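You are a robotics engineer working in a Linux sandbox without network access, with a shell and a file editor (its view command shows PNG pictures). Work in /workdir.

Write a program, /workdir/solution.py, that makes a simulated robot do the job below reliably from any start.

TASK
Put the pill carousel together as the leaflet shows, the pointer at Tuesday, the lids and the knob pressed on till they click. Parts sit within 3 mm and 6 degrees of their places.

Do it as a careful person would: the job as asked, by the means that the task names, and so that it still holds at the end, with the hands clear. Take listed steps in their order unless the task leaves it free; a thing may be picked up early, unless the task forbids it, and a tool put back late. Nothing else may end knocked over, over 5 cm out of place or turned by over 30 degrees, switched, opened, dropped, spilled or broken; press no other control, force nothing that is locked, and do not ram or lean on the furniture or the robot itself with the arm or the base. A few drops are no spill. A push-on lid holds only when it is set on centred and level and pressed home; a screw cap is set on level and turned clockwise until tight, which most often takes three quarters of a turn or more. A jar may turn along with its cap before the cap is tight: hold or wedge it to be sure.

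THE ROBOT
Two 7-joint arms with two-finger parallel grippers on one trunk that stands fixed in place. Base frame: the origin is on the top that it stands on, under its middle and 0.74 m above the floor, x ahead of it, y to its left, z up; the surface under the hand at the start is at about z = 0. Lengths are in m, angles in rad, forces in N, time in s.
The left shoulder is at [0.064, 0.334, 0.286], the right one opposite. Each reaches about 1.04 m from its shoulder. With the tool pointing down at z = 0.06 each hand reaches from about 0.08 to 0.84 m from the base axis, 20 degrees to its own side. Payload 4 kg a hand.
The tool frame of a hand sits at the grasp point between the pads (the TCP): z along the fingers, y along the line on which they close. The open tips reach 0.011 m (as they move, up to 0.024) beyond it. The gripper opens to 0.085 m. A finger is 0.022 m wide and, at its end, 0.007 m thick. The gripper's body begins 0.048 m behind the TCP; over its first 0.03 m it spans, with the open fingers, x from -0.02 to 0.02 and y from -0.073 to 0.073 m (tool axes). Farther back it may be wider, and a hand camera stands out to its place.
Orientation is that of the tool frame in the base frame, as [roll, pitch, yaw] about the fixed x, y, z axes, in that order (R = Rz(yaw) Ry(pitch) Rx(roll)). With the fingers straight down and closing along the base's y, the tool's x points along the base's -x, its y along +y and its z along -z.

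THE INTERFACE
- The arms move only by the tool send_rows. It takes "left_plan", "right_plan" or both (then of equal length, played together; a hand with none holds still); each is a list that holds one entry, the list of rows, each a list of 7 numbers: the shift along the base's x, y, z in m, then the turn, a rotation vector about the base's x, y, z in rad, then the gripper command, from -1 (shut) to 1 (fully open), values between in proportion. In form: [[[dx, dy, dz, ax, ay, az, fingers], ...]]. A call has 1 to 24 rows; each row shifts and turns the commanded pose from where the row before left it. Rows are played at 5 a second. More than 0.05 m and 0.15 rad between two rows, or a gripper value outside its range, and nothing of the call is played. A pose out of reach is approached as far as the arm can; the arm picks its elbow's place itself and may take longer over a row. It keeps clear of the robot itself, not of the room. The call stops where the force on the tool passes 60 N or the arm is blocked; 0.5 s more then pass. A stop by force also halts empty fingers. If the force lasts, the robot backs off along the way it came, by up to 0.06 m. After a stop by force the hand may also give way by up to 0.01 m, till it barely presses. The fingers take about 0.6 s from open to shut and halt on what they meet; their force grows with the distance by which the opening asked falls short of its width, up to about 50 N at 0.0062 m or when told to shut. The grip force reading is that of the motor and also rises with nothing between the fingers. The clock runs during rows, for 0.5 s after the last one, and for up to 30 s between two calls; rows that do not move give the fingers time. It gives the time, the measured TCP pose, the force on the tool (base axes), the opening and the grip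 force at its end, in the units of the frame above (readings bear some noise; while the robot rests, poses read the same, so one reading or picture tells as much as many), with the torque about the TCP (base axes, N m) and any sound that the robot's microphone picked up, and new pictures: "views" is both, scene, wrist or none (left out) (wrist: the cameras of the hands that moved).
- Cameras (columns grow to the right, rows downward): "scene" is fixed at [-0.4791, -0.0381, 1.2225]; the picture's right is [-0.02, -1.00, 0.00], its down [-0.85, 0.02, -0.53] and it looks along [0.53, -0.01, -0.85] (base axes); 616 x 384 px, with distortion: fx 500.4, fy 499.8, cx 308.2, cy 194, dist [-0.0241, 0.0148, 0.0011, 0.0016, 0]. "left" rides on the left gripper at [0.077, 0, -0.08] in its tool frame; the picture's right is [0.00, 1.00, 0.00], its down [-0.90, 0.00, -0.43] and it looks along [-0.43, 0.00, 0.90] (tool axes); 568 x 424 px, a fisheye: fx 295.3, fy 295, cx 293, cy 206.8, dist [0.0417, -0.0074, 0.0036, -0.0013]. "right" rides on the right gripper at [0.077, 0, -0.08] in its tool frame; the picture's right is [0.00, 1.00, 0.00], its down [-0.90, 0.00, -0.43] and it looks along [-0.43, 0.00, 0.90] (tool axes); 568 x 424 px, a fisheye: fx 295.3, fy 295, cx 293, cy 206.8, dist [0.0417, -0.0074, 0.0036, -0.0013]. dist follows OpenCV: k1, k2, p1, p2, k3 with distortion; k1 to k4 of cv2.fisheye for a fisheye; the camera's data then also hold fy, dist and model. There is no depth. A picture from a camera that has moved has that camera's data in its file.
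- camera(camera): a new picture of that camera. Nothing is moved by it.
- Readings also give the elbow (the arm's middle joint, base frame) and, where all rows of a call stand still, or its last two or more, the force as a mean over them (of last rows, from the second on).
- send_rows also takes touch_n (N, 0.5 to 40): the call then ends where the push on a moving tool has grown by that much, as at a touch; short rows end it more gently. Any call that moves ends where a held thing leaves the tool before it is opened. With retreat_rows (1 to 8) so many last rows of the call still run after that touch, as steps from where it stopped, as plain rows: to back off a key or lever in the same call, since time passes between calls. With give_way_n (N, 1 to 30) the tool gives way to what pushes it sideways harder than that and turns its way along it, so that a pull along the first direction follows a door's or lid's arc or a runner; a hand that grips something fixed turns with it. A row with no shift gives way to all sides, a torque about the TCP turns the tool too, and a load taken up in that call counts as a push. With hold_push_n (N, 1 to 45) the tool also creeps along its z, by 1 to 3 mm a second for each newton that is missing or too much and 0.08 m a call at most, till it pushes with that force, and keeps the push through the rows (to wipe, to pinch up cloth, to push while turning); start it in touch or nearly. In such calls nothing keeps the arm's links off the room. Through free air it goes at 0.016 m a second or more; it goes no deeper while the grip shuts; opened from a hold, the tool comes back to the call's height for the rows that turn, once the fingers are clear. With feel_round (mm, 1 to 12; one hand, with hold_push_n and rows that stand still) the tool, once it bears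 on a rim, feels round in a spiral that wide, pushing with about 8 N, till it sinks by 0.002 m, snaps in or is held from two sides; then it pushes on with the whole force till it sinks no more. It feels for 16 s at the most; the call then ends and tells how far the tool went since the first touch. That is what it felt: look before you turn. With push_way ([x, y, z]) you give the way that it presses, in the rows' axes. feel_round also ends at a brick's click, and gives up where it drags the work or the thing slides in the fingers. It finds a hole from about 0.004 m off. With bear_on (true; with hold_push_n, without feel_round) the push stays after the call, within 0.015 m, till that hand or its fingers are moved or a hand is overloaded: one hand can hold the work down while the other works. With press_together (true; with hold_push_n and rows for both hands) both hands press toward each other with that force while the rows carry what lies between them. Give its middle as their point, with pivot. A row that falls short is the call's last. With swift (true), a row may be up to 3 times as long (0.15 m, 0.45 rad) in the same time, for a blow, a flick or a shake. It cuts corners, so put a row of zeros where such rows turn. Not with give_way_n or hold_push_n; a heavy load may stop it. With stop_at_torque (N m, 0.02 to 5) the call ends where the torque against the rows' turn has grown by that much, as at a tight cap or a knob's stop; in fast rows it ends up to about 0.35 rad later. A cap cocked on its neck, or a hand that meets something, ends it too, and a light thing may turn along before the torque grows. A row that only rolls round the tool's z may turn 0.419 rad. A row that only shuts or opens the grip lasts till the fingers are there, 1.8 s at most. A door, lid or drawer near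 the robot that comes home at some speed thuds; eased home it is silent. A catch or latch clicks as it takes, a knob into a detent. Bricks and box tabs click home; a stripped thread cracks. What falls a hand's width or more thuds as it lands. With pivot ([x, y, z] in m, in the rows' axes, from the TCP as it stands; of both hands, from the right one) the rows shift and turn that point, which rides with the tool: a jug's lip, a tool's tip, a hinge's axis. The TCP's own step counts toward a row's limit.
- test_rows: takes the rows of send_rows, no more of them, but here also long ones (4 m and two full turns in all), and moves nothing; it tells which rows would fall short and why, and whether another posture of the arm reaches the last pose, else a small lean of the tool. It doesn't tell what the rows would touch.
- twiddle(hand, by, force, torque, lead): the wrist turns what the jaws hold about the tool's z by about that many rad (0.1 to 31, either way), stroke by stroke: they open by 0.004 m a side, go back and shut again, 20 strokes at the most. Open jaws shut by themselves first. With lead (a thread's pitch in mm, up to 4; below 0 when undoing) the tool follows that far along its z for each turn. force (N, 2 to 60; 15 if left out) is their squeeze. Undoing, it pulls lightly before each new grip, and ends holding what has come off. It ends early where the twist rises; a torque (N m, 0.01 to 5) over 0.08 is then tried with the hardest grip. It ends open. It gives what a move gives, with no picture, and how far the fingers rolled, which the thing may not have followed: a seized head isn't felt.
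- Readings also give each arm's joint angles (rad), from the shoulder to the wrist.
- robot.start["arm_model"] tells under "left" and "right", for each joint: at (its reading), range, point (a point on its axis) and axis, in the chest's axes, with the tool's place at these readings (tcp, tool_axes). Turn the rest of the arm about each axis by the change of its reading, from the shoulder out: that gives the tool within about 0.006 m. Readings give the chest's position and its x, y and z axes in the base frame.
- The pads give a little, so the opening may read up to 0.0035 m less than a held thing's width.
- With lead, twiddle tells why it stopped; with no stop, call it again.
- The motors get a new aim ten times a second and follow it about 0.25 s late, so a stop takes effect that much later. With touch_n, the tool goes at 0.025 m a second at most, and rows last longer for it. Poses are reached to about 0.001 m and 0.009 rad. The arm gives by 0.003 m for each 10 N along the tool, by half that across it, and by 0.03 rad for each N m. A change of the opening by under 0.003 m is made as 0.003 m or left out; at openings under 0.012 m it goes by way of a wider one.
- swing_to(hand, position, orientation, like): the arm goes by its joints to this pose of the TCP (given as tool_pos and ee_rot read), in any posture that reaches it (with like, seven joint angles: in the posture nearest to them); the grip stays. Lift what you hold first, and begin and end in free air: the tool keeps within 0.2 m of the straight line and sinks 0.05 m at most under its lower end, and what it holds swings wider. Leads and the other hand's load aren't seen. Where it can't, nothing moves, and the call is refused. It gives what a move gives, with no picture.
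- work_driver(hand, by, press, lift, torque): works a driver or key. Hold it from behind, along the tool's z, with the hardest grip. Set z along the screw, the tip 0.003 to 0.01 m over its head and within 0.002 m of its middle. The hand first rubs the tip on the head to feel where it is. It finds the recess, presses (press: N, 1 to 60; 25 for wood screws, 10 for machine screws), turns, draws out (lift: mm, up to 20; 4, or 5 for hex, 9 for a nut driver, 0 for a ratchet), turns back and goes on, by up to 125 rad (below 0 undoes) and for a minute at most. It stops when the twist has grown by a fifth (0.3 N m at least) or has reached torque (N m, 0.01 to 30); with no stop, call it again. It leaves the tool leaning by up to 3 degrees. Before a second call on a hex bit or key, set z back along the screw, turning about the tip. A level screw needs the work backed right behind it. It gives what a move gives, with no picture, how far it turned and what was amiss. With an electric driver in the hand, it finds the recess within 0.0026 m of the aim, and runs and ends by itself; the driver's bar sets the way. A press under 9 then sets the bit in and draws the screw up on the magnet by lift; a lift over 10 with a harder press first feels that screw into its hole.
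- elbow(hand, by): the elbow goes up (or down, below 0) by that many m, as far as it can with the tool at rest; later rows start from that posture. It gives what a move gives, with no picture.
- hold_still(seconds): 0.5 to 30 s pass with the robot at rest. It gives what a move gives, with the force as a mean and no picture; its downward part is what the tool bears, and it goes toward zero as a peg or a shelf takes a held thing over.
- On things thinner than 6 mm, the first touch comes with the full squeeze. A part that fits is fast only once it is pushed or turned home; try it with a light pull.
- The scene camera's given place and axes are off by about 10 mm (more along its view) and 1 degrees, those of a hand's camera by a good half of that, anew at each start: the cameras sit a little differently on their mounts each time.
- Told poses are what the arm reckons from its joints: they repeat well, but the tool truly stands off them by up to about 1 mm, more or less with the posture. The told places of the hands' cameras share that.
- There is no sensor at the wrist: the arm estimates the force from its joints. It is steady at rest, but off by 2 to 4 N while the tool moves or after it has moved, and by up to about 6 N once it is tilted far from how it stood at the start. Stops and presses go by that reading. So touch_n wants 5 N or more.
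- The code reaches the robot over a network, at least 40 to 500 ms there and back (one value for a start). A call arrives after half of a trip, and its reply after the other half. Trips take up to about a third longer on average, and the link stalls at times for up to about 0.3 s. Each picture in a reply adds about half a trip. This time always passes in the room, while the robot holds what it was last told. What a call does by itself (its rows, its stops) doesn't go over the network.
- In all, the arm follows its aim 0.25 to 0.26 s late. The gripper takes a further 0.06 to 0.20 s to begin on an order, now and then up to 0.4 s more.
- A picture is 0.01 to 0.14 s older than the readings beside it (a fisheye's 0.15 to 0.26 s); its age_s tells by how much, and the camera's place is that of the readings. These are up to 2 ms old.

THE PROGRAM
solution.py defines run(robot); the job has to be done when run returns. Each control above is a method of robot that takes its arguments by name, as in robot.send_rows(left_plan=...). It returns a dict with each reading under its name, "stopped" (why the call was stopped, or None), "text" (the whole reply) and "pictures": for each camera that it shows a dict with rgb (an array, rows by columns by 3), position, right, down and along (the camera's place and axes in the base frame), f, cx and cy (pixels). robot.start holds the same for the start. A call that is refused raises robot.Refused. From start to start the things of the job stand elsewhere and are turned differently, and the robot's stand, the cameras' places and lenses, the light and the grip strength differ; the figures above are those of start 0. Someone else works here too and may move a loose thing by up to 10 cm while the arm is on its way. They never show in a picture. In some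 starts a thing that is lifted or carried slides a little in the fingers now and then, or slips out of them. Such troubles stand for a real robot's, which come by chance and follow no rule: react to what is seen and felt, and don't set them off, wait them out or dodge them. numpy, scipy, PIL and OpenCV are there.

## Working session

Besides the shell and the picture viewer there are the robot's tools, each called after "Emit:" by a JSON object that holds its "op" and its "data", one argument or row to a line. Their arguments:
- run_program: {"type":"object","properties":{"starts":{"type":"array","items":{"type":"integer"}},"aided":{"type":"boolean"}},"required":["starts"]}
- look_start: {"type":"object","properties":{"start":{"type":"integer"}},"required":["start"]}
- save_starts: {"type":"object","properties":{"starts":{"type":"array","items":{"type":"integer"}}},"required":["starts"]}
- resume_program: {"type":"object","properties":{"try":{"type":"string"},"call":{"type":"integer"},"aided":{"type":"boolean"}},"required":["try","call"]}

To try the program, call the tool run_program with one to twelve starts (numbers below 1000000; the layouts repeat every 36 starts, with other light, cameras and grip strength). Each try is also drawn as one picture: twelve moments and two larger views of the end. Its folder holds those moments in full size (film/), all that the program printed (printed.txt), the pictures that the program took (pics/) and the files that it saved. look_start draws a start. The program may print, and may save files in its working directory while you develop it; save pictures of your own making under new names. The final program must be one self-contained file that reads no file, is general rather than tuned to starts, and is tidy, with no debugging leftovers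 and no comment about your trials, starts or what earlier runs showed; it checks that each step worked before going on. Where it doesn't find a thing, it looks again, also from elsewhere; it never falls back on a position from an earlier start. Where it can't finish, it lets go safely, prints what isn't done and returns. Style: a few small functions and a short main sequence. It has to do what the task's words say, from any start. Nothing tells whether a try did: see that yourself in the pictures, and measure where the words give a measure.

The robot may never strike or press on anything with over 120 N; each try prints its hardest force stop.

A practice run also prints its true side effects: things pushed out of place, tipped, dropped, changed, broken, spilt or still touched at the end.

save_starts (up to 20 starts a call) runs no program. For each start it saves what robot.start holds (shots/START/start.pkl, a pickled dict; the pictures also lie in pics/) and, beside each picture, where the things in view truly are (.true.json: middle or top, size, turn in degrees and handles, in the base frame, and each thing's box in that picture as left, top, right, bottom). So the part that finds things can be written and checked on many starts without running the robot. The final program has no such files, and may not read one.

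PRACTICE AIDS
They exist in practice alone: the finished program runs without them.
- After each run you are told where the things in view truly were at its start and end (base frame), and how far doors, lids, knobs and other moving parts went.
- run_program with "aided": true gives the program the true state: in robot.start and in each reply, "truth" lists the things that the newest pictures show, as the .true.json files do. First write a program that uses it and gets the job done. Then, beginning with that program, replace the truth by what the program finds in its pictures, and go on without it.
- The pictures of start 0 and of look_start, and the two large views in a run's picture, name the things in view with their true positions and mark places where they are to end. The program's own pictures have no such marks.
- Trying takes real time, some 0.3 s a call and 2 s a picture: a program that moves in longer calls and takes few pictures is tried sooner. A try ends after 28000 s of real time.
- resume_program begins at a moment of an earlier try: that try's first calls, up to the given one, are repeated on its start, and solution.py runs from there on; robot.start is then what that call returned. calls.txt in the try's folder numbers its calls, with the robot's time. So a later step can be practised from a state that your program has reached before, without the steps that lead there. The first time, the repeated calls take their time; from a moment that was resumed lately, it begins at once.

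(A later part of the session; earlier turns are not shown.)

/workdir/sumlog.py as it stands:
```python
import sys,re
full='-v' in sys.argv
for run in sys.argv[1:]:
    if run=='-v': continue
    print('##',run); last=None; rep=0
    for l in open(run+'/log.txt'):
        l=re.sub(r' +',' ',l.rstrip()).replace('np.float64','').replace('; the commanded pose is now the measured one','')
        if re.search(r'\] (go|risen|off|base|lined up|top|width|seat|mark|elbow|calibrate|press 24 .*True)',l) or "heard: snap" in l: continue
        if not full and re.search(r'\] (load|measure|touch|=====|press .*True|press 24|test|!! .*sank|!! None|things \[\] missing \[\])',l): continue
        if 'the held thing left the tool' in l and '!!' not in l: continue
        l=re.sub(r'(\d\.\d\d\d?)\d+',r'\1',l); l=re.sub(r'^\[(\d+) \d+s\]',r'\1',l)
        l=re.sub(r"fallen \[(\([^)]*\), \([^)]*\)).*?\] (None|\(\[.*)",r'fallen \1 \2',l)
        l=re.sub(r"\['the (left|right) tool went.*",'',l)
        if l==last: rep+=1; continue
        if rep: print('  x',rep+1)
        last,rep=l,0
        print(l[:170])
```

Emit:
{"op": "run_program", "data": {
  "starts": [34,35,0,3,4,6],
  "aided": true
}}

```text
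start 34: the program ran to its end; ended at 1329 s after 1009 calls; force stops 0; side effects: none; picture: runs/021_start34/film.png
truly, at the start (base frame, m): carousel base middle [0.307, 0.119, 0.04], turned -91.0 degrees; red pill pot middle [0.393, 0.53, 0.021], turned -67.0 degrees; orange pill pot middle [0.406, 0.321, 0.021], turned 85.0 degrees; yellow pill pot middle [0.584, 0.455, 0.021], turned 126.0 degrees; green pill pot middle [0.222, 0.308, 0.021], turned 134.0 degrees; blue pill pot middle [0.22, 0.56, 0.021], turned 178.0 degrees; purple pill pot middle [0.231, 0.484, 0.021], turned -60.0 degrees; pink pill pot middle [0.448, 0.436, 0.021], turned 164.0 degrees; grey column middle [0.14, 0.145, 0.023], turned -179.0 degrees; black pointer middle [0.584, -0.161, 0.005], turned 117.0 degrees; red lid middle [0.116, -0.066, 0.006], turned -7.0 degrees; orange lid middle [0.416, -0.081, 0.006], turned -140.0 degrees; yellow lid middle [0.343, -0.031, 0.006], turned 2.0 degrees; green lid middle [0.444, -0.171, 0.006], turned 90.0 degrees; blue lid middle [0.247, -0.075, 0.006], turned 77.0 degrees; purple lid middle [0.272, -0.189, 0.006], turned 104.0 degrees
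truly, at the end (base frame, m): carousel base middle [0.307, 0.121, 0.04], turned -91.0 degrees; red pill pot middle [0.32, 0.057, 0.037], turned -155.0 degrees; orange pill pot middle [0.264, 0.07, 0.037], turned 9.0 degrees; yellow pill pot middle [0.242, 0.122, 0.037], turned 49.0 degrees; green pill pot middle [0.268, 0.173, 0.037], turned 118.0 degrees; blue pill pot middle [0.323, 0.185, 0.037], turned 102.0 degrees; purple pill pot middle [0.368, 0.148, 0.037], turned -119.0 degrees; pink pill pot middle [0.365, 0.091, 0.037], turned 29.0 degrees; grey column middle [0.307, 0.121, 0.039], turned 167.0 degrees; black pointer middle [0.291, 0.121, 0.067], turned -91.0 degrees; red lid middle [0.32, 0.057, 0.056], turned 55.0 degrees; orange lid middle [0.264, 0.07, 0.056], turned -143.0 degrees; yellow lid middle [0.242, 0.122, 0.056], turned -13.0 degrees; green lid middle [0.268, 0.173, 0.056], turned -150.0 degrees; blue lid middle [0.323, 0.185, 0.056], turned -13.0 degrees; purple lid middle [0.368, 0.148, 0.056], turned -119.0 degrees
real 1431 cpu 128

start 35: the program ran to its end; ended at 1823 s after 1126 calls; force stops 0; side effects: none; picture: runs/021_start35/film.png
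truly, at the start (base frame, m): carousel base middle [0.291, 0.034, 0.04], turned 82.0 degrees; red pill pot middle [0.305, 0.34, 0.021], turned -8.0 degrees; orange pill pot middle [0.227, 0.341, 0.021], turned -45.0 degrees; yellow pill pot middle [0.349, 0.409, 0.021], turned -2.0 degrees; green pill pot middle [0.341, 0.247, 0.021], turned 95.0 degrees; blue pill pot middle [0.067, 0.163, 0.021], turned 157.0 degrees; purple pill pot middle [0.441, 0.306, 0.021], turned -59.0 degrees; pink pill pot middle [0.157, 0.397, 0.021], turned -175.0 degrees; grey column middle [0.4, 0.188, 0.023], turned -99.0 degrees; black pointer middle [0.466, -0.261, 0.005], turned 123.0 degrees; red lid middle [0.142, -0.219, 0.006], turned -51.0 degrees; orange lid middle [0.393, -0.173, 0.006], turned -116.0 degrees; yellow lid middle [0.325, -0.153, 0.006], turned -87.0 degrees; green lid middle [0.33, -0.358, 0.006], turned 108.0 degrees; blue lid middle [0.113, -0.082, 0.006], turned 45.0 degrees; purple lid middle [0.307, -0.228, 0.006], turned -112.0 degrees
truly, at the end (base frame, m): carousel base middle [0.291, 0.034, 0.04], turned 82.0 degrees; red pill pot middle [0.286, 0.1, 0.037], turned -54.0 degrees; orange pill pot middle [0.34, 0.079, 0.037], turned -90.0 degrees; yellow pill pot middle [0.357, 0.025, 0.037], turned -52.0 degrees; green pill pot middle [0.325, -0.023, 0.037], turned 65.0 degrees; blue pill pot middle [0.268, -0.028, 0.037], turned -127.0 degrees; purple pill pot middle [0.228, 0.015, 0.037], turned -134.0 degrees; pink pill pot middle [0.236, 0.071, 0.037], turned 155.0 degrees; grey column middle [0.291, 0.034, 0.039], turned 68.0 degrees; black pointer middle [0.307, 0.032, 0.067], turned 82.0 degrees; red lid middle [0.286, 0.1, 0.056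], turned 39.0 degrees; orange lid middle [0.34, 0.079, 0.056], turned -41.0 degrees; yellow lid middle [0.357, 0.025, 0.056], turned -73.0 degrees; green lid middle [0.325, -0.023, 0.056], turned 93.0 degrees; blue lid middle [0.268, -0.028, 0.056], turned 28.0 degrees; purple lid middle [0.228, 0.015, 0.056], turned -120.0 degrees
real 1926 cpu 222

start 0: the program ran to its end; ended at 1401 s after 882 calls; force stops 0; side effects: none; picture: runs/021_start0/film.png
truly, at the start (base frame, m): carousel base middle [0.245, -0.128, 0.04], turned 37.0 degrees; red pill pot middle [0.184, 0.295, 0.021], turned 140.0 degrees; orange pill pot middle [0.01, -0.201, 0.021], turned 167.0 degrees; yellow pill pot middle [-0.094, -0.016, 0.021], turned 45.0 degrees; green pill pot middle [0.213, 0.118, 0.021], turned -120.0 degrees; blue pill pot middle [0.119, 0.235, 0.021], turned -94.0 degrees; purple pill pot middle [0.178, 0.2, 0.021], turned 148.0 degrees; pink pill pot middle [0.056, 0.097, 0.021], turned 32.0 degrees; grey column middle [0.154, 0.066, 0.023], turned 88.0 degrees; black pointer middle [0.696, -0.306, 0.005], turned 102.0 degrees; red lid middle [0.392, -0.44, 0.006], turned 129.0 degrees; orange lid middle [0.477, -0.204, 0.006], turned -49.0 degrees; yellow lid middle [0.394, -0.262, 0.006], turned 37.0 degrees; green lid middle [0.588, -0.359, 0.006], turned 5.0 degrees; blue lid middle [0.16, -0.311, 0.006], turned 58.0 degrees; purple lid middle [0.575, -0.209, 0.006], turned -45.0 degrees
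truly, at the end (base frame, m): carousel base middle [0.245, -0.128, 0.04], turned 37.0 degrees; red pill pot middle [0.288, -0.078, 0.037], turned 50.0 degrees; orange pill pot middle [0.311, -0.129, 0.037], turned -163.0 degrees; yellow pill pot middle [0.285, -0.18, 0.037], turned -106.0 degrees; green pill pot middle [0.228, -0.191, 0.037], turned -135.0 degrees; blue pill pot middle [0.185, -0.155, 0.037], turned 11.0 degrees; purple pill pot middle [0.187, -0.097, 0.037], turned 134.0 degrees; pink pill pot middle [0.233, -0.063, 0.037], turned 16.0 degrees; grey column middle [0.245, -0.127, 0.039], turned 112.0 degrees; black pointer middle [0.254, -0.14, 0.067], turned 37.0 degrees; red lid middle [0.288, -0.078, 0.056], turned -124.0 degrees; orange lid middle [0.311, -0.129, 0.057], turned -34.0 degrees; yellow lid middle [0.285, -0.18, 0.056], turned -2.0 degrees; green lid middle [0.228, -0.191, 0.056], turned 177.0 degrees; blue lid middle [0.185, -0.155, 0.056], turned -18.0 degrees; purple lid middle [0.187, -0.097, 0.056], turned 45.0 degrees
real 1540 cpu 129

start 3: the program ran to its end; ended at 1163 s after 752 calls; force stops 0; side effects: none; picture: runs/021_start3/film.png
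truly, at the start (base frame, m): carousel base middle [0.236, 0.017, 0.04], turned -94.0 degrees; red pill pot middle [0.217, 0.401, 0.021], turned 25.0 degrees; orange pill pot middle [0.374, 0.469, 0.021], turned -44.0 degrees; yellow pill pot middle [0.041, 0.237, 0.021], turned -147.0 degrees; green pill pot middle [0.383, 0.187, 0.021], turned -89.0 degrees; blue pill pot middle [0.178, 0.181, 0.021], turned -135.0 degrees; purple pill pot middle [0.476, 0.349, 0.021], turned -88.0 degrees; pink pill pot middle [0.314, 0.191, 0.021], turned -128.0 degrees; grey column middle [0.209, 0.262, 0.023], turned -19.0 degrees; black pointer middle [0.466, -0.287, 0.005], turned 143.0 degrees; red lid middle [0.194, -0.279, 0.006], turned -3.0 degrees; orange lid middle [0.391, -0.153, 0.006], turned -148.0 degrees; yellow lid middle [0.244, -0.164, 0.006], turned 18.0 degrees; green lid middle [0.399, -0.365, 0.006], turned 106.0 degrees; blue lid middle [0.117, -0.176, 0.006], turned 91.0 degrees; purple lid middle [0.363, -0.27, 0.006], turned 91.0 degrees
truly, at the end (base frame, m): carousel base middle [0.236, 0.017, 0.04], turned -94.0 degrees; red pill pot middle [0.245, -0.047, 0.037], turned -64.0 degrees; orange pill pot middle [0.19, -0.032, 0.037], turned 150.0 degrees; green pill pot middle [0.199, 0.072, 0.037], turned -104.0 degrees; blue pill pot middle [0.255, 0.08, 0.037], turned -104.0 degrees; purple pill pot middle [0.297, 0.042, 0.037], turned 110.0 degrees; pink pill pot middle [0.293, -0.016, 0.037], turned 173.0 degrees; grey column middle [0.236, 0.017, 0.039], turned -89.0 degrees; black pointer middle [0.22, 0.019, 0.067], turned -94.0 degrees; red lid middle [0.245, -0.047, 0.056], turned 42.0 degrees; orange lid middle [0.19, -0.032,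 0.056], turned -163.0 degrees; yellow lid middle [0.17, 0.022, 0.056], turned 3.0 degrees; green lid middle [0.199, 0.072, 0.056], turned -135.0 degrees; blue lid middle [0.255, 0.08, 0.056], turned -164.0 degrees; purple lid middle [0.297, 0.042, 0.056], turned 151.0 degrees; pink lid middle [0.293, -0.016, 0.056], turned 17.0 degrees
real 1295 cpu 132

start 4: the program ran to its end; ended at 1517 s after 778 calls; force stops 0; side effects: none; picture: runs/021_start4/film.png
truly, at the start (base frame, m): carousel base middle [0.275, 0.135, 0.04], turned -87.0 degrees; red pill pot middle [0.237, 0.323, 0.021], turned 166.0 degrees; orange pill pot middle [0.207, 0.525, 0.021], turned 153.0 degrees; yellow pill pot middle [0.365, 0.404, 0.021], turned 155.0 degrees; green pill pot middle [0.103, 0.171, 0.021], turned 105.0 degrees; blue pill pot middle [0.431, 0.469, 0.021], turned 99.0 degrees; purple pill pot middle [0.163, 0.38, 0.021], turned -168.0 degrees; pink pill pot middle [0.364, 0.51, 0.021], turned -40.0 degrees; grey column middle [0.293, 0.345, 0.023], turned -45.0 degrees; black pointer middle [0.467, -0.243, 0.005], turned 13.0 degrees; red lid middle [0.085, -0.105, 0.006], turned 156.0 degrees; orange lid middle [0.316, -0.1, 0.006], turned -17.0 degrees; yellow lid middle [0.339, -0.027, 0.006], turned -14.0 degrees; green lid middle [0.325, -0.302, 0.006], turned 176.0 degrees; blue lid middle [0.2, -0.035, 0.006], turned 12.0 degrees; purple lid middle [0.426, -0.138, 0.006], turned -33.0 degrees
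truly, at the end (base frame, m): carousel base middle [0.364, 0.16, 0.04], turned -85.0 degrees; red pill pot middle [0.384, 0.097, 0.037], turned -152.0 degrees; orange pill pot middle [0.327, 0.106, 0.037], turned 30.0 degrees; yellow pill pot middle [0.298, 0.155, 0.037], turned 168.0 degrees; green pill pot middle [0.318, 0.208, 0.037], turned 88.0 degrees; blue pill pot middle [0.373, 0.226, 0.037], turned 70.0 degrees; purple pill pot middle [0.421, 0.194, 0.037], turned 117.0 degrees; pink pill pot middle [0.426, 0.137, 0.037], turned -121.0 degrees; grey column middle [0.364, 0.16, 0.039], turned -49.0 degrees; black pointer middle [0.348, 0.159, 0.067], turned -86.0 degrees; red lid middle [0.384, 0.097, 0.056], turned -114.0 degrees; orange lid middle [0.327, 0.106, 0.056], turned 44.0 degrees; yellow lid middle [0.298, 0.155, 0.056], turned 1.0 degrees; green lid middle [0.318, 0.208, 0.056], turned -129.0 degrees; blue lid middle [0.373, 0.226, 0.056], turned 12.0 degrees; purple lid middle [0.421, 0.194, 0.056], turned 25.0 degrees
real 1531 cpu 160

start 6: the program ran to its end; ended at 1119 s after 697 calls; force stops 0; side effects: none; picture: runs/021_start6/film.png
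truly, at the start (base frame, m): carousel base middle [0.251, -0.054, 0.04], turned -99.0 degrees; red pill pot middle [0.41, 0.295, 0.021], turned -151.0 degrees; orange pill pot middle [0.097, 0.143, 0.021], turned -175.0 degrees; yellow pill pot middle [0.444, -0.057, 0.021], turned 34.0 degrees; green pill pot middle [0.409, 0.175, 0.021], turned -144.0 degrees; blue pill pot middle [0.331, 0.342, 0.021], turned 15.0 degrees; purple pill pot middle [0.281, 0.161, 0.021], turned 102.0 degrees; pink pill pot middle [0.426, 0.048, 0.021], turned -30.0 degrees; grey column middle [0.24, 0.272, 0.023], turned 109.0 degrees; black pointer middle [0.538, -0.325, 0.005], turned -165.0 degrees; red lid middle [0.279, -0.288, 0.006], turned 19.0 degrees; orange lid middle [0.435, -0.227, 0.006], turned 44.0 degrees; yellow lid middle [0.325, -0.22, 0.006], turned -90.0 degrees; green lid middle [0.454, -0.394, 0.006], turned -180.0 degrees; blue lid middle [0.155, -0.282, 0.006], turned 50.0 degrees; purple lid middle [0.365, -0.326, 0.006], turned 16.0 degrees
truly, at the end (base frame, m): carousel base middle [0.25, -0.055, 0.04], turned -99.0 degrees; red pill pot middle [0.255, -0.121, 0.037], turned 89.0 degrees; orange pill pot middle [0.201, -0.099, 0.037], turned 122.0 degrees; green pill pot middle [0.218, 0.003, 0.037], turned -129.0 degrees; blue pill pot middle [0.275, 0.006, 0.037], turned -90.0 degrees; purple pill pot middle [0.314, -0.036, 0.037], turned 87.0 degrees; pink pill pot middle [0.305, -0.092, 0.037], turned -60.0 degrees; grey column middle [0.25, -0.054, 0.039], turned 99.0 degrees; black pointer middle [0.234, -0.051, 0.067], turned -100.0 degrees; red lid middle [0.255, -0.121, 0.056], turned -11.0 degrees; orange lid middle [0.201, -0.099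, 0.056], turned 90.0 degrees; yellow lid middle [0.184, -0.045, 0.056], turned -119.0 degrees; green lid middle [0.218, 0.003, 0.056], turned -90.0 degrees; blue lid middle [0.275, 0.006, 0.056], turned 4.0 degrees; purple lid middle [0.314, -0.036, 0.056], turned 91.0 degrees; pink lid middle [0.305, -0.092, 0.056], turned 28.0 degrees
real 1265 cpu 125
```

```bash
cd /workdir; cp -r src src_v4; python3 sumlog.py runs/021_start34 runs/021_start35 runs/021_start0
```

```text
## runs/021_start34
227 DROP ('lid', 'green') [ 0.231 0.087 0.096 0.02 -0.00 ] 0.081
244 fallen (0.53, 154), (0.53, 26) ([0.23, 0.02, 0.01], [-0.00, 0.03], 155.0, 27)
244 located 0.531 [0.239 0.019 0.014] [-0.23 -0.371 0.898]
256 fallen (0.54, 29), (0.54, 151) ([0.23, 0.02, 0.01], [-0.00, 0.03], 155.0, 27)
256 located 0.536 [0.239 0.020 0.014] [-0.277 -0.400 0.873]
271 fallen (0.58, 28), (0.58, 29) ([0.23, 0.02, 0.01], [-0.00, 0.03], 155.0, 27)
271 located 0.575 [0.238 0.020 0.014] [-0.272 -0.377 0.884]
green lid: it has to be taken another way
  x 2
307 fallen (0.7, 2), (0.7, 178) ([0.12, -0.18, 0.00], [0.0, 0.01], 165.0, 0)
307 located 0.702 [ 0.119 -0.18 0.005] [ 0. -0. 1.]
372 DROP ('lid', 'orange') [ 0.25 0.102 0.098 -1.31 0.00 ] 0.055
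388 fallen (0.68, 173), (0.68, 7) ([0.25, 0.09, 0.06], [0.05, 0.07], -143.0, 7)
388 located 0.683 [0.256 0.090 0.066] [0. 0. 1.]
473 DROP ('lid', 'purple') [ 0.422 -0.019 0.098 0.98 -0.00 ] 0.180
491 fallen (0.2, 99), (0.2, 79) ([0.44, -0.17, 0.00], [0.0, 0.01], -77.0, 180)
491 located 0.199 [ 0.44 -0.162 0.018] [-0.510 0.84 0.160]
509 fallen (0.9, 179), (0.9, 1) ([0.44, -0.17, 0.00], [0.0, 0.01], -77.0, 180)
509 located 0.898 [ 0.444 -0.169 0.005] [-0. 0. -1.]
540 fallen (0.74, 89), (0.74, 91) ([0.21, 0.30, 0.02], [-0.00, 0.04], -30.0, 90)
540 located 0.74 [0.217 0.302 0.02 ] [0.497 0.867 0.012]
576 fallen (0.72, 177), (0.71, 3) ([0.36, -0.15, 0.00], [0.0, 0.01], -165.0, 0)
576 located 0.716 [ 0.359 -0.149 0.005] [0. 0. 1.]
black pointer: there is no way to it
black pointer: it is not where it was
715 !! stopped in row 7 (right hand): the arm was blocked (upper arm on something outside) ['the right upper arm leant on something, up to 69 N', 'hardest press of base, 
722 !! stopped in row 3 (right hand): the arm was blocked (upper arm on something outside) ['the right upper arm leant on something, up to 86 N', 'hardest press of base, 
722 fallen (0.83, 175), (0.83, 6) ([0.49, -0.20, 0.00], [0.0, 0.00], 109.0, 0)
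722 located 0.832 [ 0.491 -0.205 0.004] [0. 0. 1.]
725 !! stopped in row 3 (right hand): the arm was blocked ['the right upper arm leant on something, up to 40 N', 'hardest press of base, trunk or arm so far: 37 N', 'stop
black pointer: the right hand did not get there: stopped in row 3 (right hand): the arm was blocked
black pointer: there is no way to it
747 DROP ('pointer', 'black') [ 0.445 -0.15 0.085 0.001 0.29 ] 0.304
781 fallen (0.68, 2), (0.67, 2) ([0.44, -0.13, 0.00], [0.0, 0.00], 63.0, 0)
781 located 0.675 [ 0.444 -0.138 0.00 ] [ 0. -0. 1.]
black pointer: there is no way to it
  x 4
black pointer: it is not where it was
911 fallen (0.69, 4), (0.69, 176) ([0.36, -0.16, 0.00], [0.0, 0.00], 30.0, 0)
911 located 0.687 [ 0.36 -0.164 0.004] [ 0. -0. 1.]
black pointer: there is no way to it
965 pointer [0.000 0.000 6.269] 0.744 [0.5, 0.56, 0.72, 0.73, 0.74] ([0.29, 0.12, 0.06], [0.06, 0.07], -91.0, 0) ([0.30, 0.12, 0.04], [0.0, 0.08], -91.0, 0)
979 DROP ('knob', 'white') [ 0.310 0.116 0.121 -1.047 -0.29 ] 0.004
996 fallen (0.6, 1), (0.6, 0) None
996 located 0.600 [0.307 0.120 0.085] [0. 0. 1.]
1007 pointer [0.001 0.000 0.019] 0.770 [0.62, 0.62, 0.63, 0.74, 0.77] ([0.29, 0.12, 0.06], [0.06, 0.07], -91.0, 0) ([0.30, 0.12, 0.04], [0.0, 0.08], -91.0, 0)
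## runs/021_start35
66 DROP ('column', 'grey') [ 0.283 0.022 0.140 0.83 -0.00 ] 0.013
82 fallen (0.75, 90), (0.75, 90) ([0.31, 0.02, 0.02], [0.01, 0.04], 179.0, 90)
82 located 0.751 [0.318 0.025 0.027] [-0.022 -0.999 0.004]
grey column: there is no way to it
  x 2
112 fallen (0.75, 90), (0.73, 90) ([0.22, -0.34, 0.01], [-0.00, 0.02], 120.0, 90)
112 located 0.750 [ 0.22 -0.344 0.011] [0.868 0.495 0.003]
123 !! stopped in row 14 (right hand): the arm was blocked (upper arm on something outside) ['the right upper arm leant on something, up to 115 N', 'hardest press of base
grey column: the right hand did not get there: stopped in row 14 (right hand): the arm was blocked (upper arm on something outside)
127 !! stopped in row 5 (right hand): the arm was blocked (upper arm on something outside) ['the right upper arm leant on something, up to 68 N', 'hardest press of base, 
grey column: the right hand did not get there: stopped in row 5 (right hand): the arm was blocked (upper arm on something outside)
133 !! stopped in row 8 (right hand): the arm was blocked (upper arm on something outside) ['the right upper arm leant on something, up to 79 N', 'hardest press of base, 
150 fallen (0.88, 180), (0.88, 0) ([0.21, -0.33, 0.02], [0.00, 0.04], 142.0, 178)
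150 located 0.880 [ 0.213 -0.337 0.022] [0. 0. 1.]
155 swing [ 1.31 0.05 2.12 1.87 -0.04 1.29 -0.43] [-0.03 -0.02 0.66 1.86 0.00 1.29 -0.55] [0.05 0.336 0.706]
205 DROP ('pot', 'yellow') [ 0.401 0.296 0.100 -1.43 0.00 ] 0.284
220 fallen (0.88, 3), (0.88, 1) ([0.39, 0.34, 0.02], [0.0, 0.04], -7.0, 0)
220 located 0.884 [0.393 0.340 0.020] [ 0. -0. 1.]
474 DROP ('lid', 'purple') [ 0.210 0.045 0.098 -1.05 0.00 ] 0.08
491 fallen (0.75, 2), (0.75, 178) ([0.15, -0.01, 0.00], [0.0, 0.01], 35.0, 180)
491 located 0.750 [ 0.154 -0.01 0.006] [-0. -0. -1.]
507 fallen (0.81, 178), (0.81, 2) ([0.15, -0.01, 0.00], [0.0, 0.01], 35.0, 180)
507 located 0.812 [ 0.155 -0.011 0.006] [-0. 0. -1.]
544 fallen (0.83, 2), (0.82, 2) ([0.30, -0.18, 0.02], [-0.00, 0.05], 17.0, 104)
544 located 0.828 [ 0.315 -0.203 0.005] [-0. 0. -1.]
601 fallen (0.69, 89), (0.69, 88) ([0.42, 0.30, 0.02], [-0.00, 0.05], -30.0, 90)
601 located 0.69 [0.424 0.306 0.021] [0.567 0.823 0.019]
645 fallen (0.9, 179), (0.9, 1) ([0.30, -0.18, 0.00], [0.0, 0.01], 165.0, 0)
645 located 0.899 [ 0.300 -0.180 0.005] [0. 0. 1.]
684 DROP ('lid', 'blue') [ 0.226 -0.01 0.098 -0.86 0.00 ] 0.082
706 fallen (0.87, 3), (0.87, 177) ([0.17, -0.07, 0.01], [-0.00, 0.02], -149.0, 166)
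706 located 0.87 [ 0.177 -0.068 0.006] [-0. 0. -1.]
725 fallen (0.91, 2), (0.9, 178) ([0.17, -0.07, 0.01], [-0.00, 0.02], -149.0, 166)
725 located 0.907 [ 0.178 -0.068 0.006] [-0. 0. -1.]
blue lid: the left hand did not get there: out of reach
  x 2
775 fallen (0.93, 89), (0.93, 91) ([0.33, -0.27, 0.02], [-0.00, 0.04], -150.0, 90)
775 located 0.93 [ 0.331 -0.278 0.02 ] [ 0.508 -0.860 0.016]
808 fallen (0.72, 178), (0.72, 2) ([0.32, 0.30, 0.00], [0.0, 0.01], -32.0, 0)
808 located 0.723 [0.328 0.301 0.004] [0. 0. 1.]
black pointer: it is not where it was
  x 2
865 fallen (0.82, 177), (0.81, 1) ([0.46, -0.26, 0.00], [0.0, 0.00], 123.0, 0)
865 located 0.815 [ 0.465 -0.26 0.00 ] [0. 0. 1.]
black pointer: the fingers missed it
889 fallen (0.82, 179), (0.82, 178) ([0.46, -0.26, 0.00], [0.0, 0.00], 123.0, 0)
889 located 0.815 [ 0.521 -0.30 0.004] [0. 0. 1.]
903 fallen (0.85, 2), (0.85, 177) ([0.46, -0.26, 0.00], [0.0, 0.00], 123.0, 0)
903 located 0.848 [ 0.521 -0.304 0.003] [0. 0. 1.]
black pointer: it is not where it was
920 fallen (0.82, 3), (0.82, 176) ([0.46, -0.26, 0.00], [0.0, 0.00], 123.0, 0)
920 located 0.821 [ 0.521 -0.304 0.003] [0. 0. 1.]
black pointer: it is not where it was
935 fallen (0.85, 177), (0.85, 3) ([0.46, -0.26, 0.00], [0.0, 0.00], 123.0, 0)
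935 located 0.851 [ 0.521 -0.304 0.00 ] [0. 0. 1.]
955 pointer [0.000 0.000 6.271] 0.677 [0.48, 0.49, 0.63, 0.68, 0.68] ([0.30, 0.03, 0.06], [0.06, 0.07], 82.0, 0) ([0.29, 0.03, 0.04], [0.0, 0.08], 82.0, 0)
968 DROP ('knob', 'white') [0.33 0.293 0.127 1.15 0.00 ] 0.26
986 fallen (0.19, 103), (0.18, 103) None
986 located 0.189 [0.320 0.138 0.037] [ 0.081 0.972 -0.219]
995 swing [-1.81 0.31 -2.50 2.11 -2.74 -1.23 1.78] [-0.55 -0.38 -0.68 2.10 -0.13 1.18 -0.59] [-0.079 0.25 0.675]
1018 fallen (0.61, 178), (0.61, 178) None
1018 located 0.612 [0.574 0.307 0.012] [-0. -0. -1.]
1049 fallen (0.54, 94), (0.53, 93) None
1049 located 0.537 [ 0.398 -0.252 0.016] [ 0.517 -0.852 -0.075]
1064 fallen (0.57, 95), (0.35, 6) ([0.39, -0.25, 0.01], [-0.00, 0.04], 23.0, 96)
1064 located 0.56 [ 0.397 -0.253 0.016] [ 0.504 -0.858 -0.092]
1098 fallen (0.6, 1), (0.4, 24) None
1098 located 0.60 [0.420 0.301 0.01 ] [ 0. -0. 1.]
1124 pointer [0.000 0.000 0.004] 0.774 [0.5, 0.53, 0.72, 0.77, 0.77] ([0.30, 0.03, 0.06], [0.06, 0.07], 82.0, 0) ([0.29, 0.03, 0.04], [0.0, 0.08], 82.0, 0)
## runs/021_start0
100 DROP ('column', 'grey') [ 0.262 -0.106 0.142 2.46 0.00 ] 0.027
115 fallen (0.58, 68), (0.58, 112) ([0.22, -0.06, 0.03], [0.01, 0.05], 82.0, 69)
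115 located 0.583 [ 0.22 -0.066 0.035] [-0.770 -0.518 0.371]
144 fallen (0.9, 179), (0.9, 1) ([0.48, -0.36, 0.02], [0.0, 0.04], -68.0, 0)
144 located 0.898 [ 0.479 -0.361 0.023] [0. 0. 1.]
153 !! stopped in row 8 (right hand): the held thing left the tool []
168 fallen (0.8, 90), (0.8, 90) ([0.41, -0.20, 0.01], [-0.00, 0.02], 30.0, 90)
168 located 0.801 [ 0.412 -0.201 0.01 ] [-0.500 0.865 0.007]
180 fallen (0.73, 90), (0.7, 90) ([0.41, -0.20, 0.01], [-0.00, 0.02], 30.0, 90)
180 located 0.726 [ 0.411 -0.201 0.012] [ 0.497 -0.867 0.001]
211 fallen (0.89, 1), (0.89, 179) ([0.48, -0.36, 0.02], [0.0, 0.04], 67.0, 180)
211 located 0.889 [ 0.479 -0.36 0.023] [ 0. -0. 1.]
yellow pot: it has to be put down and taken anew
321 !! stopped in row 24 (left hand): the arm was blocked (hand on the other arm) ['stops so far: 1']
red pot: the right hand did not get there: stopped in row 24 (left hand): the arm was blocked (hand on the other arm)
510 DROP ('lid', 'pink') [ 0.365 -0.139 0.098 2.36 0.00 ] 0.121
526 fallen (0.84, 2), (0.84, 178) None
526 located 0.842 [ 0.418 -0.163 0.006] [0. 0. 1.]
617 DROP ('pointer', 'black') [ 0.38 -0.09 0.121 -0.89 0.00 ] 0.142
649 fallen (0.83, 176), (0.83, 176) ([0.43, -0.08, 0.00], [0.0, 0.00], 14.0, 0)
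649 located 0.830 [ 0.43 -0.088 0.005] [ 0. -0. 1.]
671 pointer [-0.000 0.000 -0.000] 0.789 [0.49, 0.51, 0.76, 0.76, 0.79] ([0.25, -0.14, 0.06], [0.06, 0.07], 37.0, 0) ([0.24, -0.12, 0.04], [0.0, 0.08], 37.0, 0)
white knob: the fingers missed it
698 fallen (0.7, 2), (0.68, 4) None
698 located 0.699 [0.195 0.161 0.012] [0. 0. 1.]
767 DROP ('knob', 'white') [ 0.279 -0.122 0.126 2.550 0.30 ] 0.03
790 fallen (0.16, 92), (0.12, 96) None
790 located 0.156 [ 0.15 -0.122 0.031] [-0.952 -0.30 -0.039]
815 fallen (0.5, 69), (0.39, 29) None
815 located 0.49 [0.201 0.030 0.015] [-0.931 -0.07 0.356]
850 fallen (0.71, 2), (0.69, 2) None
850 located 0.71 [0.181 0.209 0.012] [0. 0. 1.]
880 pointer [-0.001 0.000 0.008] 0.833 [0.45, 0.45, 0.79, 0.81, 0.83] ([0.25, -0.14, 0.06], [0.06, 0.07], 37.0, 0) ([0.24, -0.12, 0.04], [0.0, 0.08], 37.0, 0)
```

```bash
cd /workdir; python3 sumlog.py runs/021_start3 runs/021_start4 runs/021_start6 | grep -v -E "fallen|located"; echo; grep -l -E "leant|other arm|blocked" runs/*/log.txt; grep -h -E "leant|other arm|blocked" runs/01[5-9]*/log.txt runs/021*/log.txt | cut -c1-330
```

```text
## runs/021_start3
52 things [('grey', 'column', [-0.01, -0.36], (0.3))] missing []
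66 DROP ('column', 'grey') [ 0.236 0.017 0.139 -1.05 -0.00 ] 0.000
green pot: the fingers missed it
229 DROP ('pot', 'purple') [ 0.294 0.041 0.101 -1.57 -0.00 ] 0.065
474 DROP ('lid', 'pink') [ 0.291 -0.015 0.087 0.52 0.00 ] 0.067
590 pointer [0.000 0.000 6.28 ] 0.842 [0.5, 0.52, 0.81, 0.84, 0.84] ([0.22, 0.01, 0.06], [0.06, 0.07], -94.0, 0) ([0.23, 0.01, 0.04], [0.0, 0.08], -94.0, 0)
600 DROP ('knob', 'white') [ 0.324 0.401 0.127 0.52 -0.00 ] 0.394
750 pointer [0.000 0.000 6.282] 0.742 [0.46, 0.48, 0.49, 0.72, 0.74] ([0.22, 0.01, 0.06], [0.06, 0.07], -94.0, 0) ([0.23, 0.01, 0.04], [0.0, 0.08], -94.0, 0)
## runs/021_start4
74 DROP ('column', 'grey') [ 0.293 0.34 0.141 0.784 -0.29 ] 0.198
162 DROP ('pot', 'orange') [ 0.32 0.101 0.083 -0.52 -0.29 ] 0.066
195 DROP ('pot', 'red') [0.381 0.097 0.080 0.78 0.00 ] 0.066
226 DROP ('pot', 'pink') [ 0.36 0.509 0.101 2.09 -0.00 ] 0.349
276 feel [ 5.495 0.565 -0.200] [-1. -0.1 0.5] 
310 DROP ('lid', 'green') [ 0.271 0.077 0.098 -0.12 -0.00 ] 0.122
464 DROP ('lid', 'purple') [0.419 0.194 0.095 1.56 0.00 ] 0.067
542 pointer [0.00 0.000 6.286] 0.824 [0.51, 0.52, 0.55, 0.81, 0.82] ([0.34, 0.15, 0.06], [0.06, 0.07], -86.0, 0) ([0.36, 0.16, 0.04], [0.0, 0.08], -85.0, 0)
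555 DROP ('knob', 'white') [0.308 0.204 0.127 0.12 0.00 ] 0.069
white knob: the left hand cannot get out of the way
  x 5
white knob: it has slipped in the fingers
776 pointer [0.00 0.000 6.283] 0.787 [0.48, 0.56, 0.76, 0.78, 0.79] ([0.34, 0.15, 0.06], [0.06, 0.07], -86.0, 0) ([0.36, 0.16, 0.04], [0.0, 0.08], -85.0, 0)
## runs/021_start6
61 DROP ('column', 'grey') [ 0.248 0.073 0.142 -0.96 -0.00 ] 0.128
93 feel [-0.742 -1.175 -4.101] [-3. 1.3 7.2] 
148 DROP ('pot', 'orange') [ 0.200 -0.100 0.100 1.04 -0.00 ] 0.066
330 feel [ 2.113 -3.752 1.700] [-2.5 7.4 6.4] 
479 DROP ('pointer', 'black') [ 0.215 -0.062 0.121 0.19 -0.00 ] 0.035
517 pointer [ 0.000 0.000 -0.014] 0.821 [0.49, 0.51, 0.8, 0.8, 0.82] ([0.23, -0.05, 0.06], [0.06, 0.07], -100.0, 0) ([0.25, -0.05, 0.04], [0.0, 0.08], -99.0, 0)
527 DROP ('knob', 'white') [ 0.392 0.232 0.12 -2.30 0.00 ] 0.320
695 pointer [ 0.001 -0.000 -0.017] 0.819 [0.48, 0.5, 0.77, 0.79, 0.82] ([0.23, -0.05, 0.06], [0.06, 0.07], -100.0, 0) ([0.25, -0.05, 0.04], [0.0, 0.08], -99.0, 0)

runs/011_start1/log.txt
runs/012_start0/log.txt
runs/018_start31/log.txt
runs/021_start0/log.txt
runs/021_start34/log.txt
runs/021_start35/log.txt
[130 240s] test right hand would fall short: row 8, 9, 10, 11 (row 8: the arm would meet the other arm; short by 0.011 m and 0.035 rad; another posture of the arm reaches the last pose)
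[131 240s] test right hand would fall short: row 8, 9, 10, 11 (row 8: the arm would meet the other arm; short by 0.011 m and 0.035 rad; another posture of the arm reaches the last pose)
[132 240s] test right hand would fall short: row 8, 9, 10, 11, 12, 13, 14, 15, 16, 17, 18, 19, 20, 21, 22, 23, 24 (row 8: the arm would meet the other arm; short by 0.028 m and 0.175 rad; another posture of the arm r
[133 240s] test right hand would fall short: row 8, 9, 10, 11 (row 8: the arm would meet the other arm; short by 0.011 m and 0.035 rad; another posture of the arm reaches the last pose)
[134 240s] test right hand would fall short: row 8, 9, 10, 11, 12, 13, 14, 15, 16, 17, 18, 19, 20, 21, 22, 23, 24 (row 8: the arm would meet the other arm; short by 0.021 m and 0.105 rad; another posture of the arm r
[135 240s] test right hand would fall short: row 7, 8, 9, 10, 11, 12, 13, 14, 15, 16, 17, 18, 19, 20, 21, 22, 23, 24 (row 7: the arm would meet the other arm; short by 0.022 m and 0.192 rad; another posture of the ar
[136 240s] test right hand would fall short: row 8, 9, 10, 11, 12, 13, 14, 15, 16, 17, 18, 19, 20, 21, 22, 23, 24 (row 8: the arm would meet the other arm; short by 0.028 m and 0.175 rad; another posture of the arm r
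[137 240s] test right hand would fall short: row 7, 8, 9, 10, 11, 12, 13, 14, 15, 16, 17, 18, 19, 20, 21, 22, 23, 24 (row 7: the arm would meet the other arm; short by 0.009 m and 0.07 rad; another posture of the arm
[138 240s] test right hand would fall short: row 8, 9, 10, 11 (row 8: the arm would meet the other arm; short by 0.01 m and 0.035 rad; another posture of the arm reaches the last pose)
[139 240s] test right hand would fall short: row 8, 9, 10, 11, 12, 13, 14, 15, 16, 17, 18, 19, 20, 21, 22, 23, 24 (row 8: the arm would meet the other arm; short by 0.021 m and 0.105 rad; another posture of the arm r
[141 240s] test right hand would fall short: row 7, 8, 9, 10, 11, 12, 13, 14, 15, 16, 17, 18, 19, 20, 21, 22, 23, 24 (row 7: the arm would meet the other arm; short by 0.022 m and 0.192 rad; another posture of the ar
[142 240s] test right hand would fall short: row 8, 9, 10, 11 (row 8: the arm would meet the other arm; short by 0.01 m and 0.035 rad; another posture of the arm reaches the last pose)
[143 240s] test right hand would fall short: row 8, 9, 10, 11, 12, 13, 14, 15, 23 (row 8: the arm would meet the other arm; short by 0.014 m and 0.07 rad; another posture of the arm reaches the last pose)
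[144 240s] test right hand would fall short: row 7, 8, 9, 10, 11, 12, 13, 14, 15, 16, 17, 18, 19, 20, 21, 22, 23, 24 (row 7: the arm would meet the other arm; short by 0.009 m and 0.07 rad; another posture of the arm
[145 240s] test right hand would fall short: row 8, 9, 10, 11, 12, 13, 14, 15, 16, 17, 18, 19, 20, 21, 22, 23, 24 (row 8: the arm would meet the other arm; short by 0.021 m and 0.105 rad; another posture of the arm r
[146 240s] test right hand would fall short: row 8, 9, 10, 11, 12, 13 (row 8: the arm would meet the other arm; short by 0.007 m and 0.035 rad; another posture of the arm reaches the last pose)
[148 240s] test right hand would fall short: row 8, 9, 10, 11, 12, 13, 14, 15, 23 (row 8: the arm would meet the other arm; short by 0.014 m and 0.07 rad; another posture of the arm reaches the last pose)
[319 551s] test right hand would fall short: row 18, 19, 20, 21 (row 18: the arm would meet the other arm; short by 0.034 m and 0.105 rad; another posture of the arm reaches the last pose)
[321 557s] !! stopped in row 24 (left hand): the arm was blocked (hand on the other arm); the commanded pose is now the measured one ['stops so far: 1']
red pot: the right hand did not get there: stopped in row 24 (left hand): the arm was blocked (hand on the other arm); the commanded pose is now the measured one
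[624 1021s] test right hand would fall short: row 16, 17, 18 (row 16: the arm would meet the other arm; short by 0.009 m and 0.07 rad; no clear posture reaches the last pose from here; it does with the tool turned by 
[625 1021s] test right hand would fall short: row 16, 17, 18 (row 16: the arm would meet the other arm; short by 0.009 m and 0.07 rad; no clear posture reaches the last pose from here; it does with the tool turned by 
[626 1021s] test right hand would fall short: row 20, 21 (row 20: the arm would meet the other arm; short by 0.029 m and 0.052 rad; no clear posture reaches the last pose from here; it does with the tool turned by [0.
[627 1021s] test right hand would fall short: row 23, 24 (row 23: the arm would meet the other arm; short by 0.036 m and 0.0 rad; no clear posture reaches the last pose from here; it does with the tool turned by [0.0,
[628 1021s] test right hand would fall short: row 19 (row 19: the arm would meet the other arm; short by 0.022 m and 0.122 rad; no clear posture reaches the last pose from here; it does with the tool turned by [-0.052
[629 1021s] test right hand would fall short: row 19, 20 (row 19: the arm would meet the other arm; short by 0.012 m and 0.087 rad; no clear posture reaches the last pose from here; it does with the tool turned by [-0
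[630 1021s] test right hand would fall short: row 22, 23 (row 22: the arm would meet the other arm; short by 0.024 m and 0.035 rad; no clear posture reaches the last pose from here; it does with the tool turned by [-0
[631 1021s] test right hand would fall short: row 20, 21 (row 20: the arm would meet the other arm; short by 0.024 m and 0.14 rad; no clear posture reaches the last pose from here; it does with the tool turned by [-0.
[635 1026s] test right hand would fall short: row 17 (row 17: the arm would meet the other arm; short by 0.012 m and 0.105 rad; no clear posture reaches the last pose from here; it does with the tool turned by [0.0, 0
[636 1026s] test right hand would fall short: row 16, 17 (row 16: the arm would meet the other arm; short by 0.003 m and 0.035 rad; no clear posture reaches the last pose from here; it does with the tool turned by [0.
[637 1026s] test right hand would fall short: row 19, 20 (row 19: the arm would meet the other arm; short by 0.028 m and 0.052 rad; no clear posture reaches the last pose from here; it does with the tool turned by [0.
[638 1026s] test right hand would fall short: row 23, 24 (row 23: the arm would meet the other arm; short by 0.039 m and 0.0 rad; no clear posture reaches the last pose from here; it does with the tool turned by [0.0,
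[639 1026s] test right hand would fall short: row 19 (row 19: the arm would meet the other arm; short by 0.012 m and 0.105 rad; no clear posture reaches the last pose from here; it does with the tool turned by [-0.052
[640 1026s] test right hand would fall short: row 18, 19 (row 18: the arm would meet the other arm; short by 0.008 m and 0.087 rad; no clear posture reaches the last pose from here; it does with the tool turned by [-0
[641 1026s] test right hand would fall short: row 21, 22 (row 21: the arm would meet the other arm; short by 0.019 m and 0.035 rad; no clear posture reaches the last pose from here; it does with the tool turned by [-0
[642 1026s] test right hand would fall short: row 20, 23, 24 (row 20: the arm would meet the other arm; short by 0.006 m and 0.052 rad; no clear posture reaches the last pose from here; it does with the tool turned by
[699 1129s] test right hand would fall short: row 6, 7 (row 6: the arm would meet the other arm; short by 0.004 m and 0.017 rad; another posture of the arm reaches the last pose)
[700 1129s] test right hand would fall short: row 6 (row 6: the arm would meet the other arm; short by 0.008 m and 0.052 rad; another posture of the arm reaches the last pose)
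[701 1129s] test right hand would fall short: row 6 (row 6: the arm would meet the other arm; short by 0.013 m and 0.052 rad; another posture of the arm reaches the last pose)
[702 1129s] test right hand would fall short: row 7, 8, 9 (row 7: the arm would meet the other arm; short by 0.035 m and 0.0 rad; another posture of the arm reaches the last pose)
[703 1129s] test right hand would fall short: row 5 (row 5: the arm would meet the other arm; short by 0.023 m and 0.035 rad; another posture of the arm reaches the last pose)
[704 1129s] test right hand would fall short: row 5 (row 5: the arm would meet the other arm; short by 0.007 m and 0.035 rad; another posture of the arm reaches the last pose)
[705 1129s] test right hand would fall short: row 5 (row 5: the arm would meet the other arm; short by 0.014 m and 0.035 rad; another posture of the arm reaches the last pose)
[706 1129s] test right hand would fall short: row 6, 7, 8 (row 6: the arm would meet the other arm; short by 0.038 m and 0.0 rad; another posture of the arm reaches the last pose)
[707 1129s] test right hand would fall short: row 8 (row 8: the arm would meet the other arm; short by 0.03 m and 0.052 rad; another posture of the arm reaches the last pose)
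[708 1129s] test right hand would fall short: row 7, 8 (row 7: the arm would meet the other arm; short by 0.006 m and 0.035 rad; another posture of the arm reaches the last pose)
[709 1129s] test right hand would fall short: row 8 (row 8: the arm would meet the other arm; short by 0.02 m and 0.052 rad; another posture of the arm reaches the last pose)
[710 1129s] test right hand would fall short: row 9, 10, 11 (row 9: the arm would meet the other arm; short by 0.038 m and 0.0 rad; another posture of the arm reaches the last pose)
[711 1129s] test right hand would fall short: row 8, 9, 10 (row 8: the arm would meet the other arm; short by 0.035 m and 0.0 rad; another posture of the arm reaches the last pose)
[712 1129s] test right hand would fall short: row 7 (row 7: the arm would meet the other arm; short by 0.022 m and 0.122 rad; another posture of the arm reaches the last pose)
[713 1129s] test right hand would fall short: row 9, 10 (row 9: the arm would meet the other arm; short by 0.006 m and 0.035 rad; another posture of the arm reaches the last pose)
[714 1129s] test right hand would fall short: row 9, 10 (row 9: the arm would meet the other arm; short by 0.009 m and 0.052 rad; another posture of the arm reaches the last pose)
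[715 1129s] test right hand would fall short: row 10, 11, 12 (row 10: the arm would meet the other arm; short by 0.023 m and 0.052 rad; another posture of the arm reaches the last pose)
[716 1129s] test right hand would fall short: row 11, 12, 13 (row 11: the arm would meet the other arm; short by 0.013 m and 0.122 rad; another posture of the arm reaches the last pose)
[717 1129s] test right hand would fall short: row 9, 10, 11 (row 9: the arm would meet the other arm; short by 0.039 m and 0.0 rad; another posture of the arm reaches the last pose)
[718 1129s] test right hand would fall short: row 7 (row 7: the arm would meet the other arm; short by 0.009 m and 0.052 rad; another posture of the arm reaches the last pose)
[719 1129s] test right hand would fall short: row 11, 12 (row 11: the arm would meet the other arm; short by 0.008 m and 0.052 rad; another posture of the arm reaches the last pose)
[720 1129s] test right hand would fall short: row 11 (row 11: the arm would meet the other arm; short by 0.012 m and 0.07 rad; another posture of the arm reaches the last pose)
[721 1129s] test right hand would fall short: row 11, 12, 13, 14 (row 11: the arm would meet the other arm; short by 0.003 m and 0.017 rad; another posture of the arm reaches the last pose)
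[722 1129s] test right hand would fall short: row 12, 13, 14, 15 (row 12: the arm would meet the other arm; short by 0.009 m and 0.105 rad; another posture of the arm reaches the last pose)
[723 1129s] test right hand would fall short: row 8 (row 8: the arm would meet the other arm; short by 0.015 m and 0.122 rad; another posture of the arm reaches the last pose)
[724 1129s] test right hand would fall short: row 13 (row 13: the arm would meet the other arm; short by 0.011 m and 0.07 rad; another posture of the arm reaches the last pose)
[725 1129s] test right hand would fall short: row 13 (row 13: the arm would meet the other arm; short by 0.015 m and 0.087 rad; another posture of the arm reaches the last pose)
[726 1129s] test right hand would fall short: row 13, 14, 15, 16 (row 13: the arm would meet the other arm; short by 0.005 m and 0.035 rad; another posture of the arm reaches the last pose)
[727 1129s] test right hand would fall short: row 13, 14, 15, 16, 17 (row 13: the arm would meet the other arm; short by 0.005 m and 0.052 rad; another posture of the arm reaches the last pose)
[728 1129s] test right hand would fall short: row 15 (row 15: the arm would meet the other arm; short by 0.014 m and 0.087 rad; another posture of the arm reaches the last pose)
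[729 1129s] test right hand would fall short: row 15 (row 15: the arm would meet the other arm; short by 0.018 m and 0.122 rad; another posture of the arm reaches the last pose)
[730 1129s] test right hand would fall short: row 15, 16, 17 (row 15: the arm would meet the other arm; short by 0.021 m and 0.087 rad; another posture of the arm reaches the last pose)
[731 1129s] test right hand would fall short: row 12, 14, 15, 16, 17 (row 12: the arm would meet the other arm; short by 0.008 m and 0.122 rad; another posture of the arm reaches the last pose)
[732 1129s] test right hand would fall short: row 22, 23 (row 22: the arm would meet the other arm; short by 0.017 m and 0.122 rad; another posture of the arm reaches the last pose)
[733 1129s] test right hand would fall short: row 21, 22, 23 (row 21: the arm would meet the other arm; short by 0.003 m and 0.017 rad; another posture of the arm reaches the last pose)
[734 1129s] test right hand would fall short: row 21, 22, 23, 24 (row 21: the arm would meet the other arm; short by 0.006 m and 0.052 rad; another posture of the arm reaches the last pose)
[735 1129s] test right hand would fall short: row 22, 23, 24 (row 22: the arm would meet the other arm; short by 0.025 m and 0.0 rad; another posture of the arm reaches the last pose)
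[736 1129s] test right hand would fall short: row 9 (row 9: the arm would meet the other arm; short by 0.011 m and 0.122 rad; another posture of the arm reaches the last pose)
[737 1129s] test right hand would fall short: row 22, 23 (row 22: the arm would meet the other arm; short by 0.015 m and 0.122 rad; another posture of the arm reaches the last pose)
[738 1129s] test right hand would fall short: row 22, 23 (row 22: the arm would meet the other arm; short by 0.018 m and 0.14 rad; another posture of the arm reaches the last pose)
[739 1129s] test right hand would fall short: row 22, 23, 24 (row 22: the arm would meet the other arm; short by 0.017 m and 0.122 rad; another posture of the arm reaches the last pose)
[740 1129s] test right hand would fall short: row 22, 23, 24 (row 22: the arm would meet the other arm; short by 0.015 m and 0.017 rad; another posture of the arm reaches the last pose)
[741 1129s] test right hand would fall short: row 17 (row 17: the arm would meet the other arm; short by 0.015 m and 0.105 rad; another posture of the arm reaches the last pose)
[742 1129s] test right hand would fall short: row 17 (row 17: the arm would meet the other arm; short by 0.019 m and 0.122 rad; another posture of the arm reaches the last pose)
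[743 1129s] test right hand would fall short: row 16, 17, 18, 19 (row 16: the arm would meet the other arm; short by 0.003 m and 0.017 rad; another posture of the arm reaches the last pose)
[744 1129s] test right hand would fall short: row 12, 14, 15, 16, 17, 18, 19, 22, 23, 24 (row 12: the arm would meet the other arm; short by 0.005 m and 0.087 rad; another posture of the arm reaches the last pose)
[745 1129s] test right hand would fall short: row 22, 23, 24 (row 22: the arm would meet the other arm; short by 0.012 m and 0.105 rad; another posture of the arm reaches the last pose)
[746 1129s] test right hand would fall short: row 22, 23, 24 (row 22: the arm would meet the other arm; short by 0.015 m and 0.122 rad; another posture of the arm reaches the last pose)
[747 1129s] test right hand would fall short: row 22, 23, 24 (row 22: the arm would meet the other arm; short by 0.018 m and 0.14 rad; another posture of the arm reaches the last pose)
[748 1129s] test right hand would fall short: row 22, 23, 24 (row 22: the arm would meet the other arm; short by 0.008 m and 0.017 rad; another posture of the arm reaches the last pose)
[749 1129s] test right hand would fall short: row 22, 23, 24 (row 22: the arm would meet the other arm; short by 0.009 m and 0.087 rad; another posture of the arm reaches the last pose)
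[750 1129s] test right hand would fall short: row 22, 23, 24 (row 22: the arm would meet the other arm; short by 0.012 m and 0.122 rad; another posture of the arm reaches the last pose)
[751 1129s] test right hand would fall short: row 22, 23, 24 (row 22: the arm would meet the other arm; short by 0.015 m and 0.14 rad; another posture of the arm reaches the last pose)
[752 1129s] test right hand would fall short: row 23, 24 (row 23: the arm would meet the other arm; short by 0.058 m and 0.0 rad; another posture of the arm reaches the last pose)
[753 1129s] test right hand would fall short: row 22, 23, 24 (row 22: the arm would meet the other arm; short by 0.007 m and 0.07 rad; another posture of the arm reaches the last pose)
[754 1129s] test right hand would fall short: row 22, 23, 24 (row 22: the arm would meet the other arm; short by 0.01 m and 0.105 rad; another posture of the arm reaches the last pose)
[755 1129s] test right hand would fall short: row 22, 23, 24 (row 22: the arm would meet the other arm; short by 0.013 m and 0.14 rad; another posture of the arm reaches the last pose)
[756 1129s] test right hand would fall short: row 15, 16, 17, 18, 19, 20, 21, 22, 23, 24 (row 15: the arm would meet the other arm; short by 0.021 m and 0.209 rad; another posture of the arm reaches the last pose)
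[757 1129s] test right hand would fall short: row 9, 13, 14, 15, 16, 17, 18, 19, 20 (row 9: the arm would meet the other arm; short by 0.004 m and 0.052 rad; another posture of the arm reaches the last pose)
[715 984s] !! stopped in row 7 (right hand): the arm was blocked (upper arm on something outside); the commanded pose is now the measured one ['the right upper arm leant on something, up to 69 N', 'hardest press of base, trunk or arm so far: 34 N', 'stops so far: 1']
[722 986s] !! stopped in row 3 (right hand): the arm was blocked (upper arm on something outside); the commanded pose is now the measured one ['the right upper arm leant on something, up to 86 N', 'hardest press of base, trunk or arm so far: 37 N', 'stops so far: 2']
[725 992s] !! stopped in row 3 (right hand): the arm was blocked; the commanded pose is now the measured one ['the right upper arm leant on something, up to 40 N', 'hardest press of base, trunk or arm so far: 37 N', 'stops so far: 3']
black pointer: the right hand did not get there: stopped in row 3 (right hand): the arm was blocked; the commanded pose is now the measured one
[123 206s] !! stopped in row 14 (right hand): the arm was blocked (upper arm on something outside); the commanded pose is now the measured one ['the right upper arm leant on something, up to 115 N', 'hardest press of base, trunk or arm so far: 86 N', 'stops so far: 1']
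grey column: the right hand did not get there: stopped in row 14 (right hand): the arm was blocked (upper arm on something outside); the commanded pose is now the measured one
[127 213s] !! stopped in row 5 (right hand): the arm was blocked (upper arm on something outside); the commanded pose is now the measured one ['the right upper arm leant on something, up to 68 N', 'hardest press of base, trunk or arm so far: 86 N', 'stops so far: 2']
grey column: the right hand did not get there: stopped in row 5 (right hand): the arm was blocked (upper arm on something outside); the commanded pose is now the measured one
[133 221s] !! stopped in row 8 (right hand): the arm was blocked (upper arm on something outside); the commanded pose is now the measured one ['the right upper arm leant on something, up to 79 N', 'hardest press of base, trunk or arm so far: 86 N', 'stops so far: 3']
```

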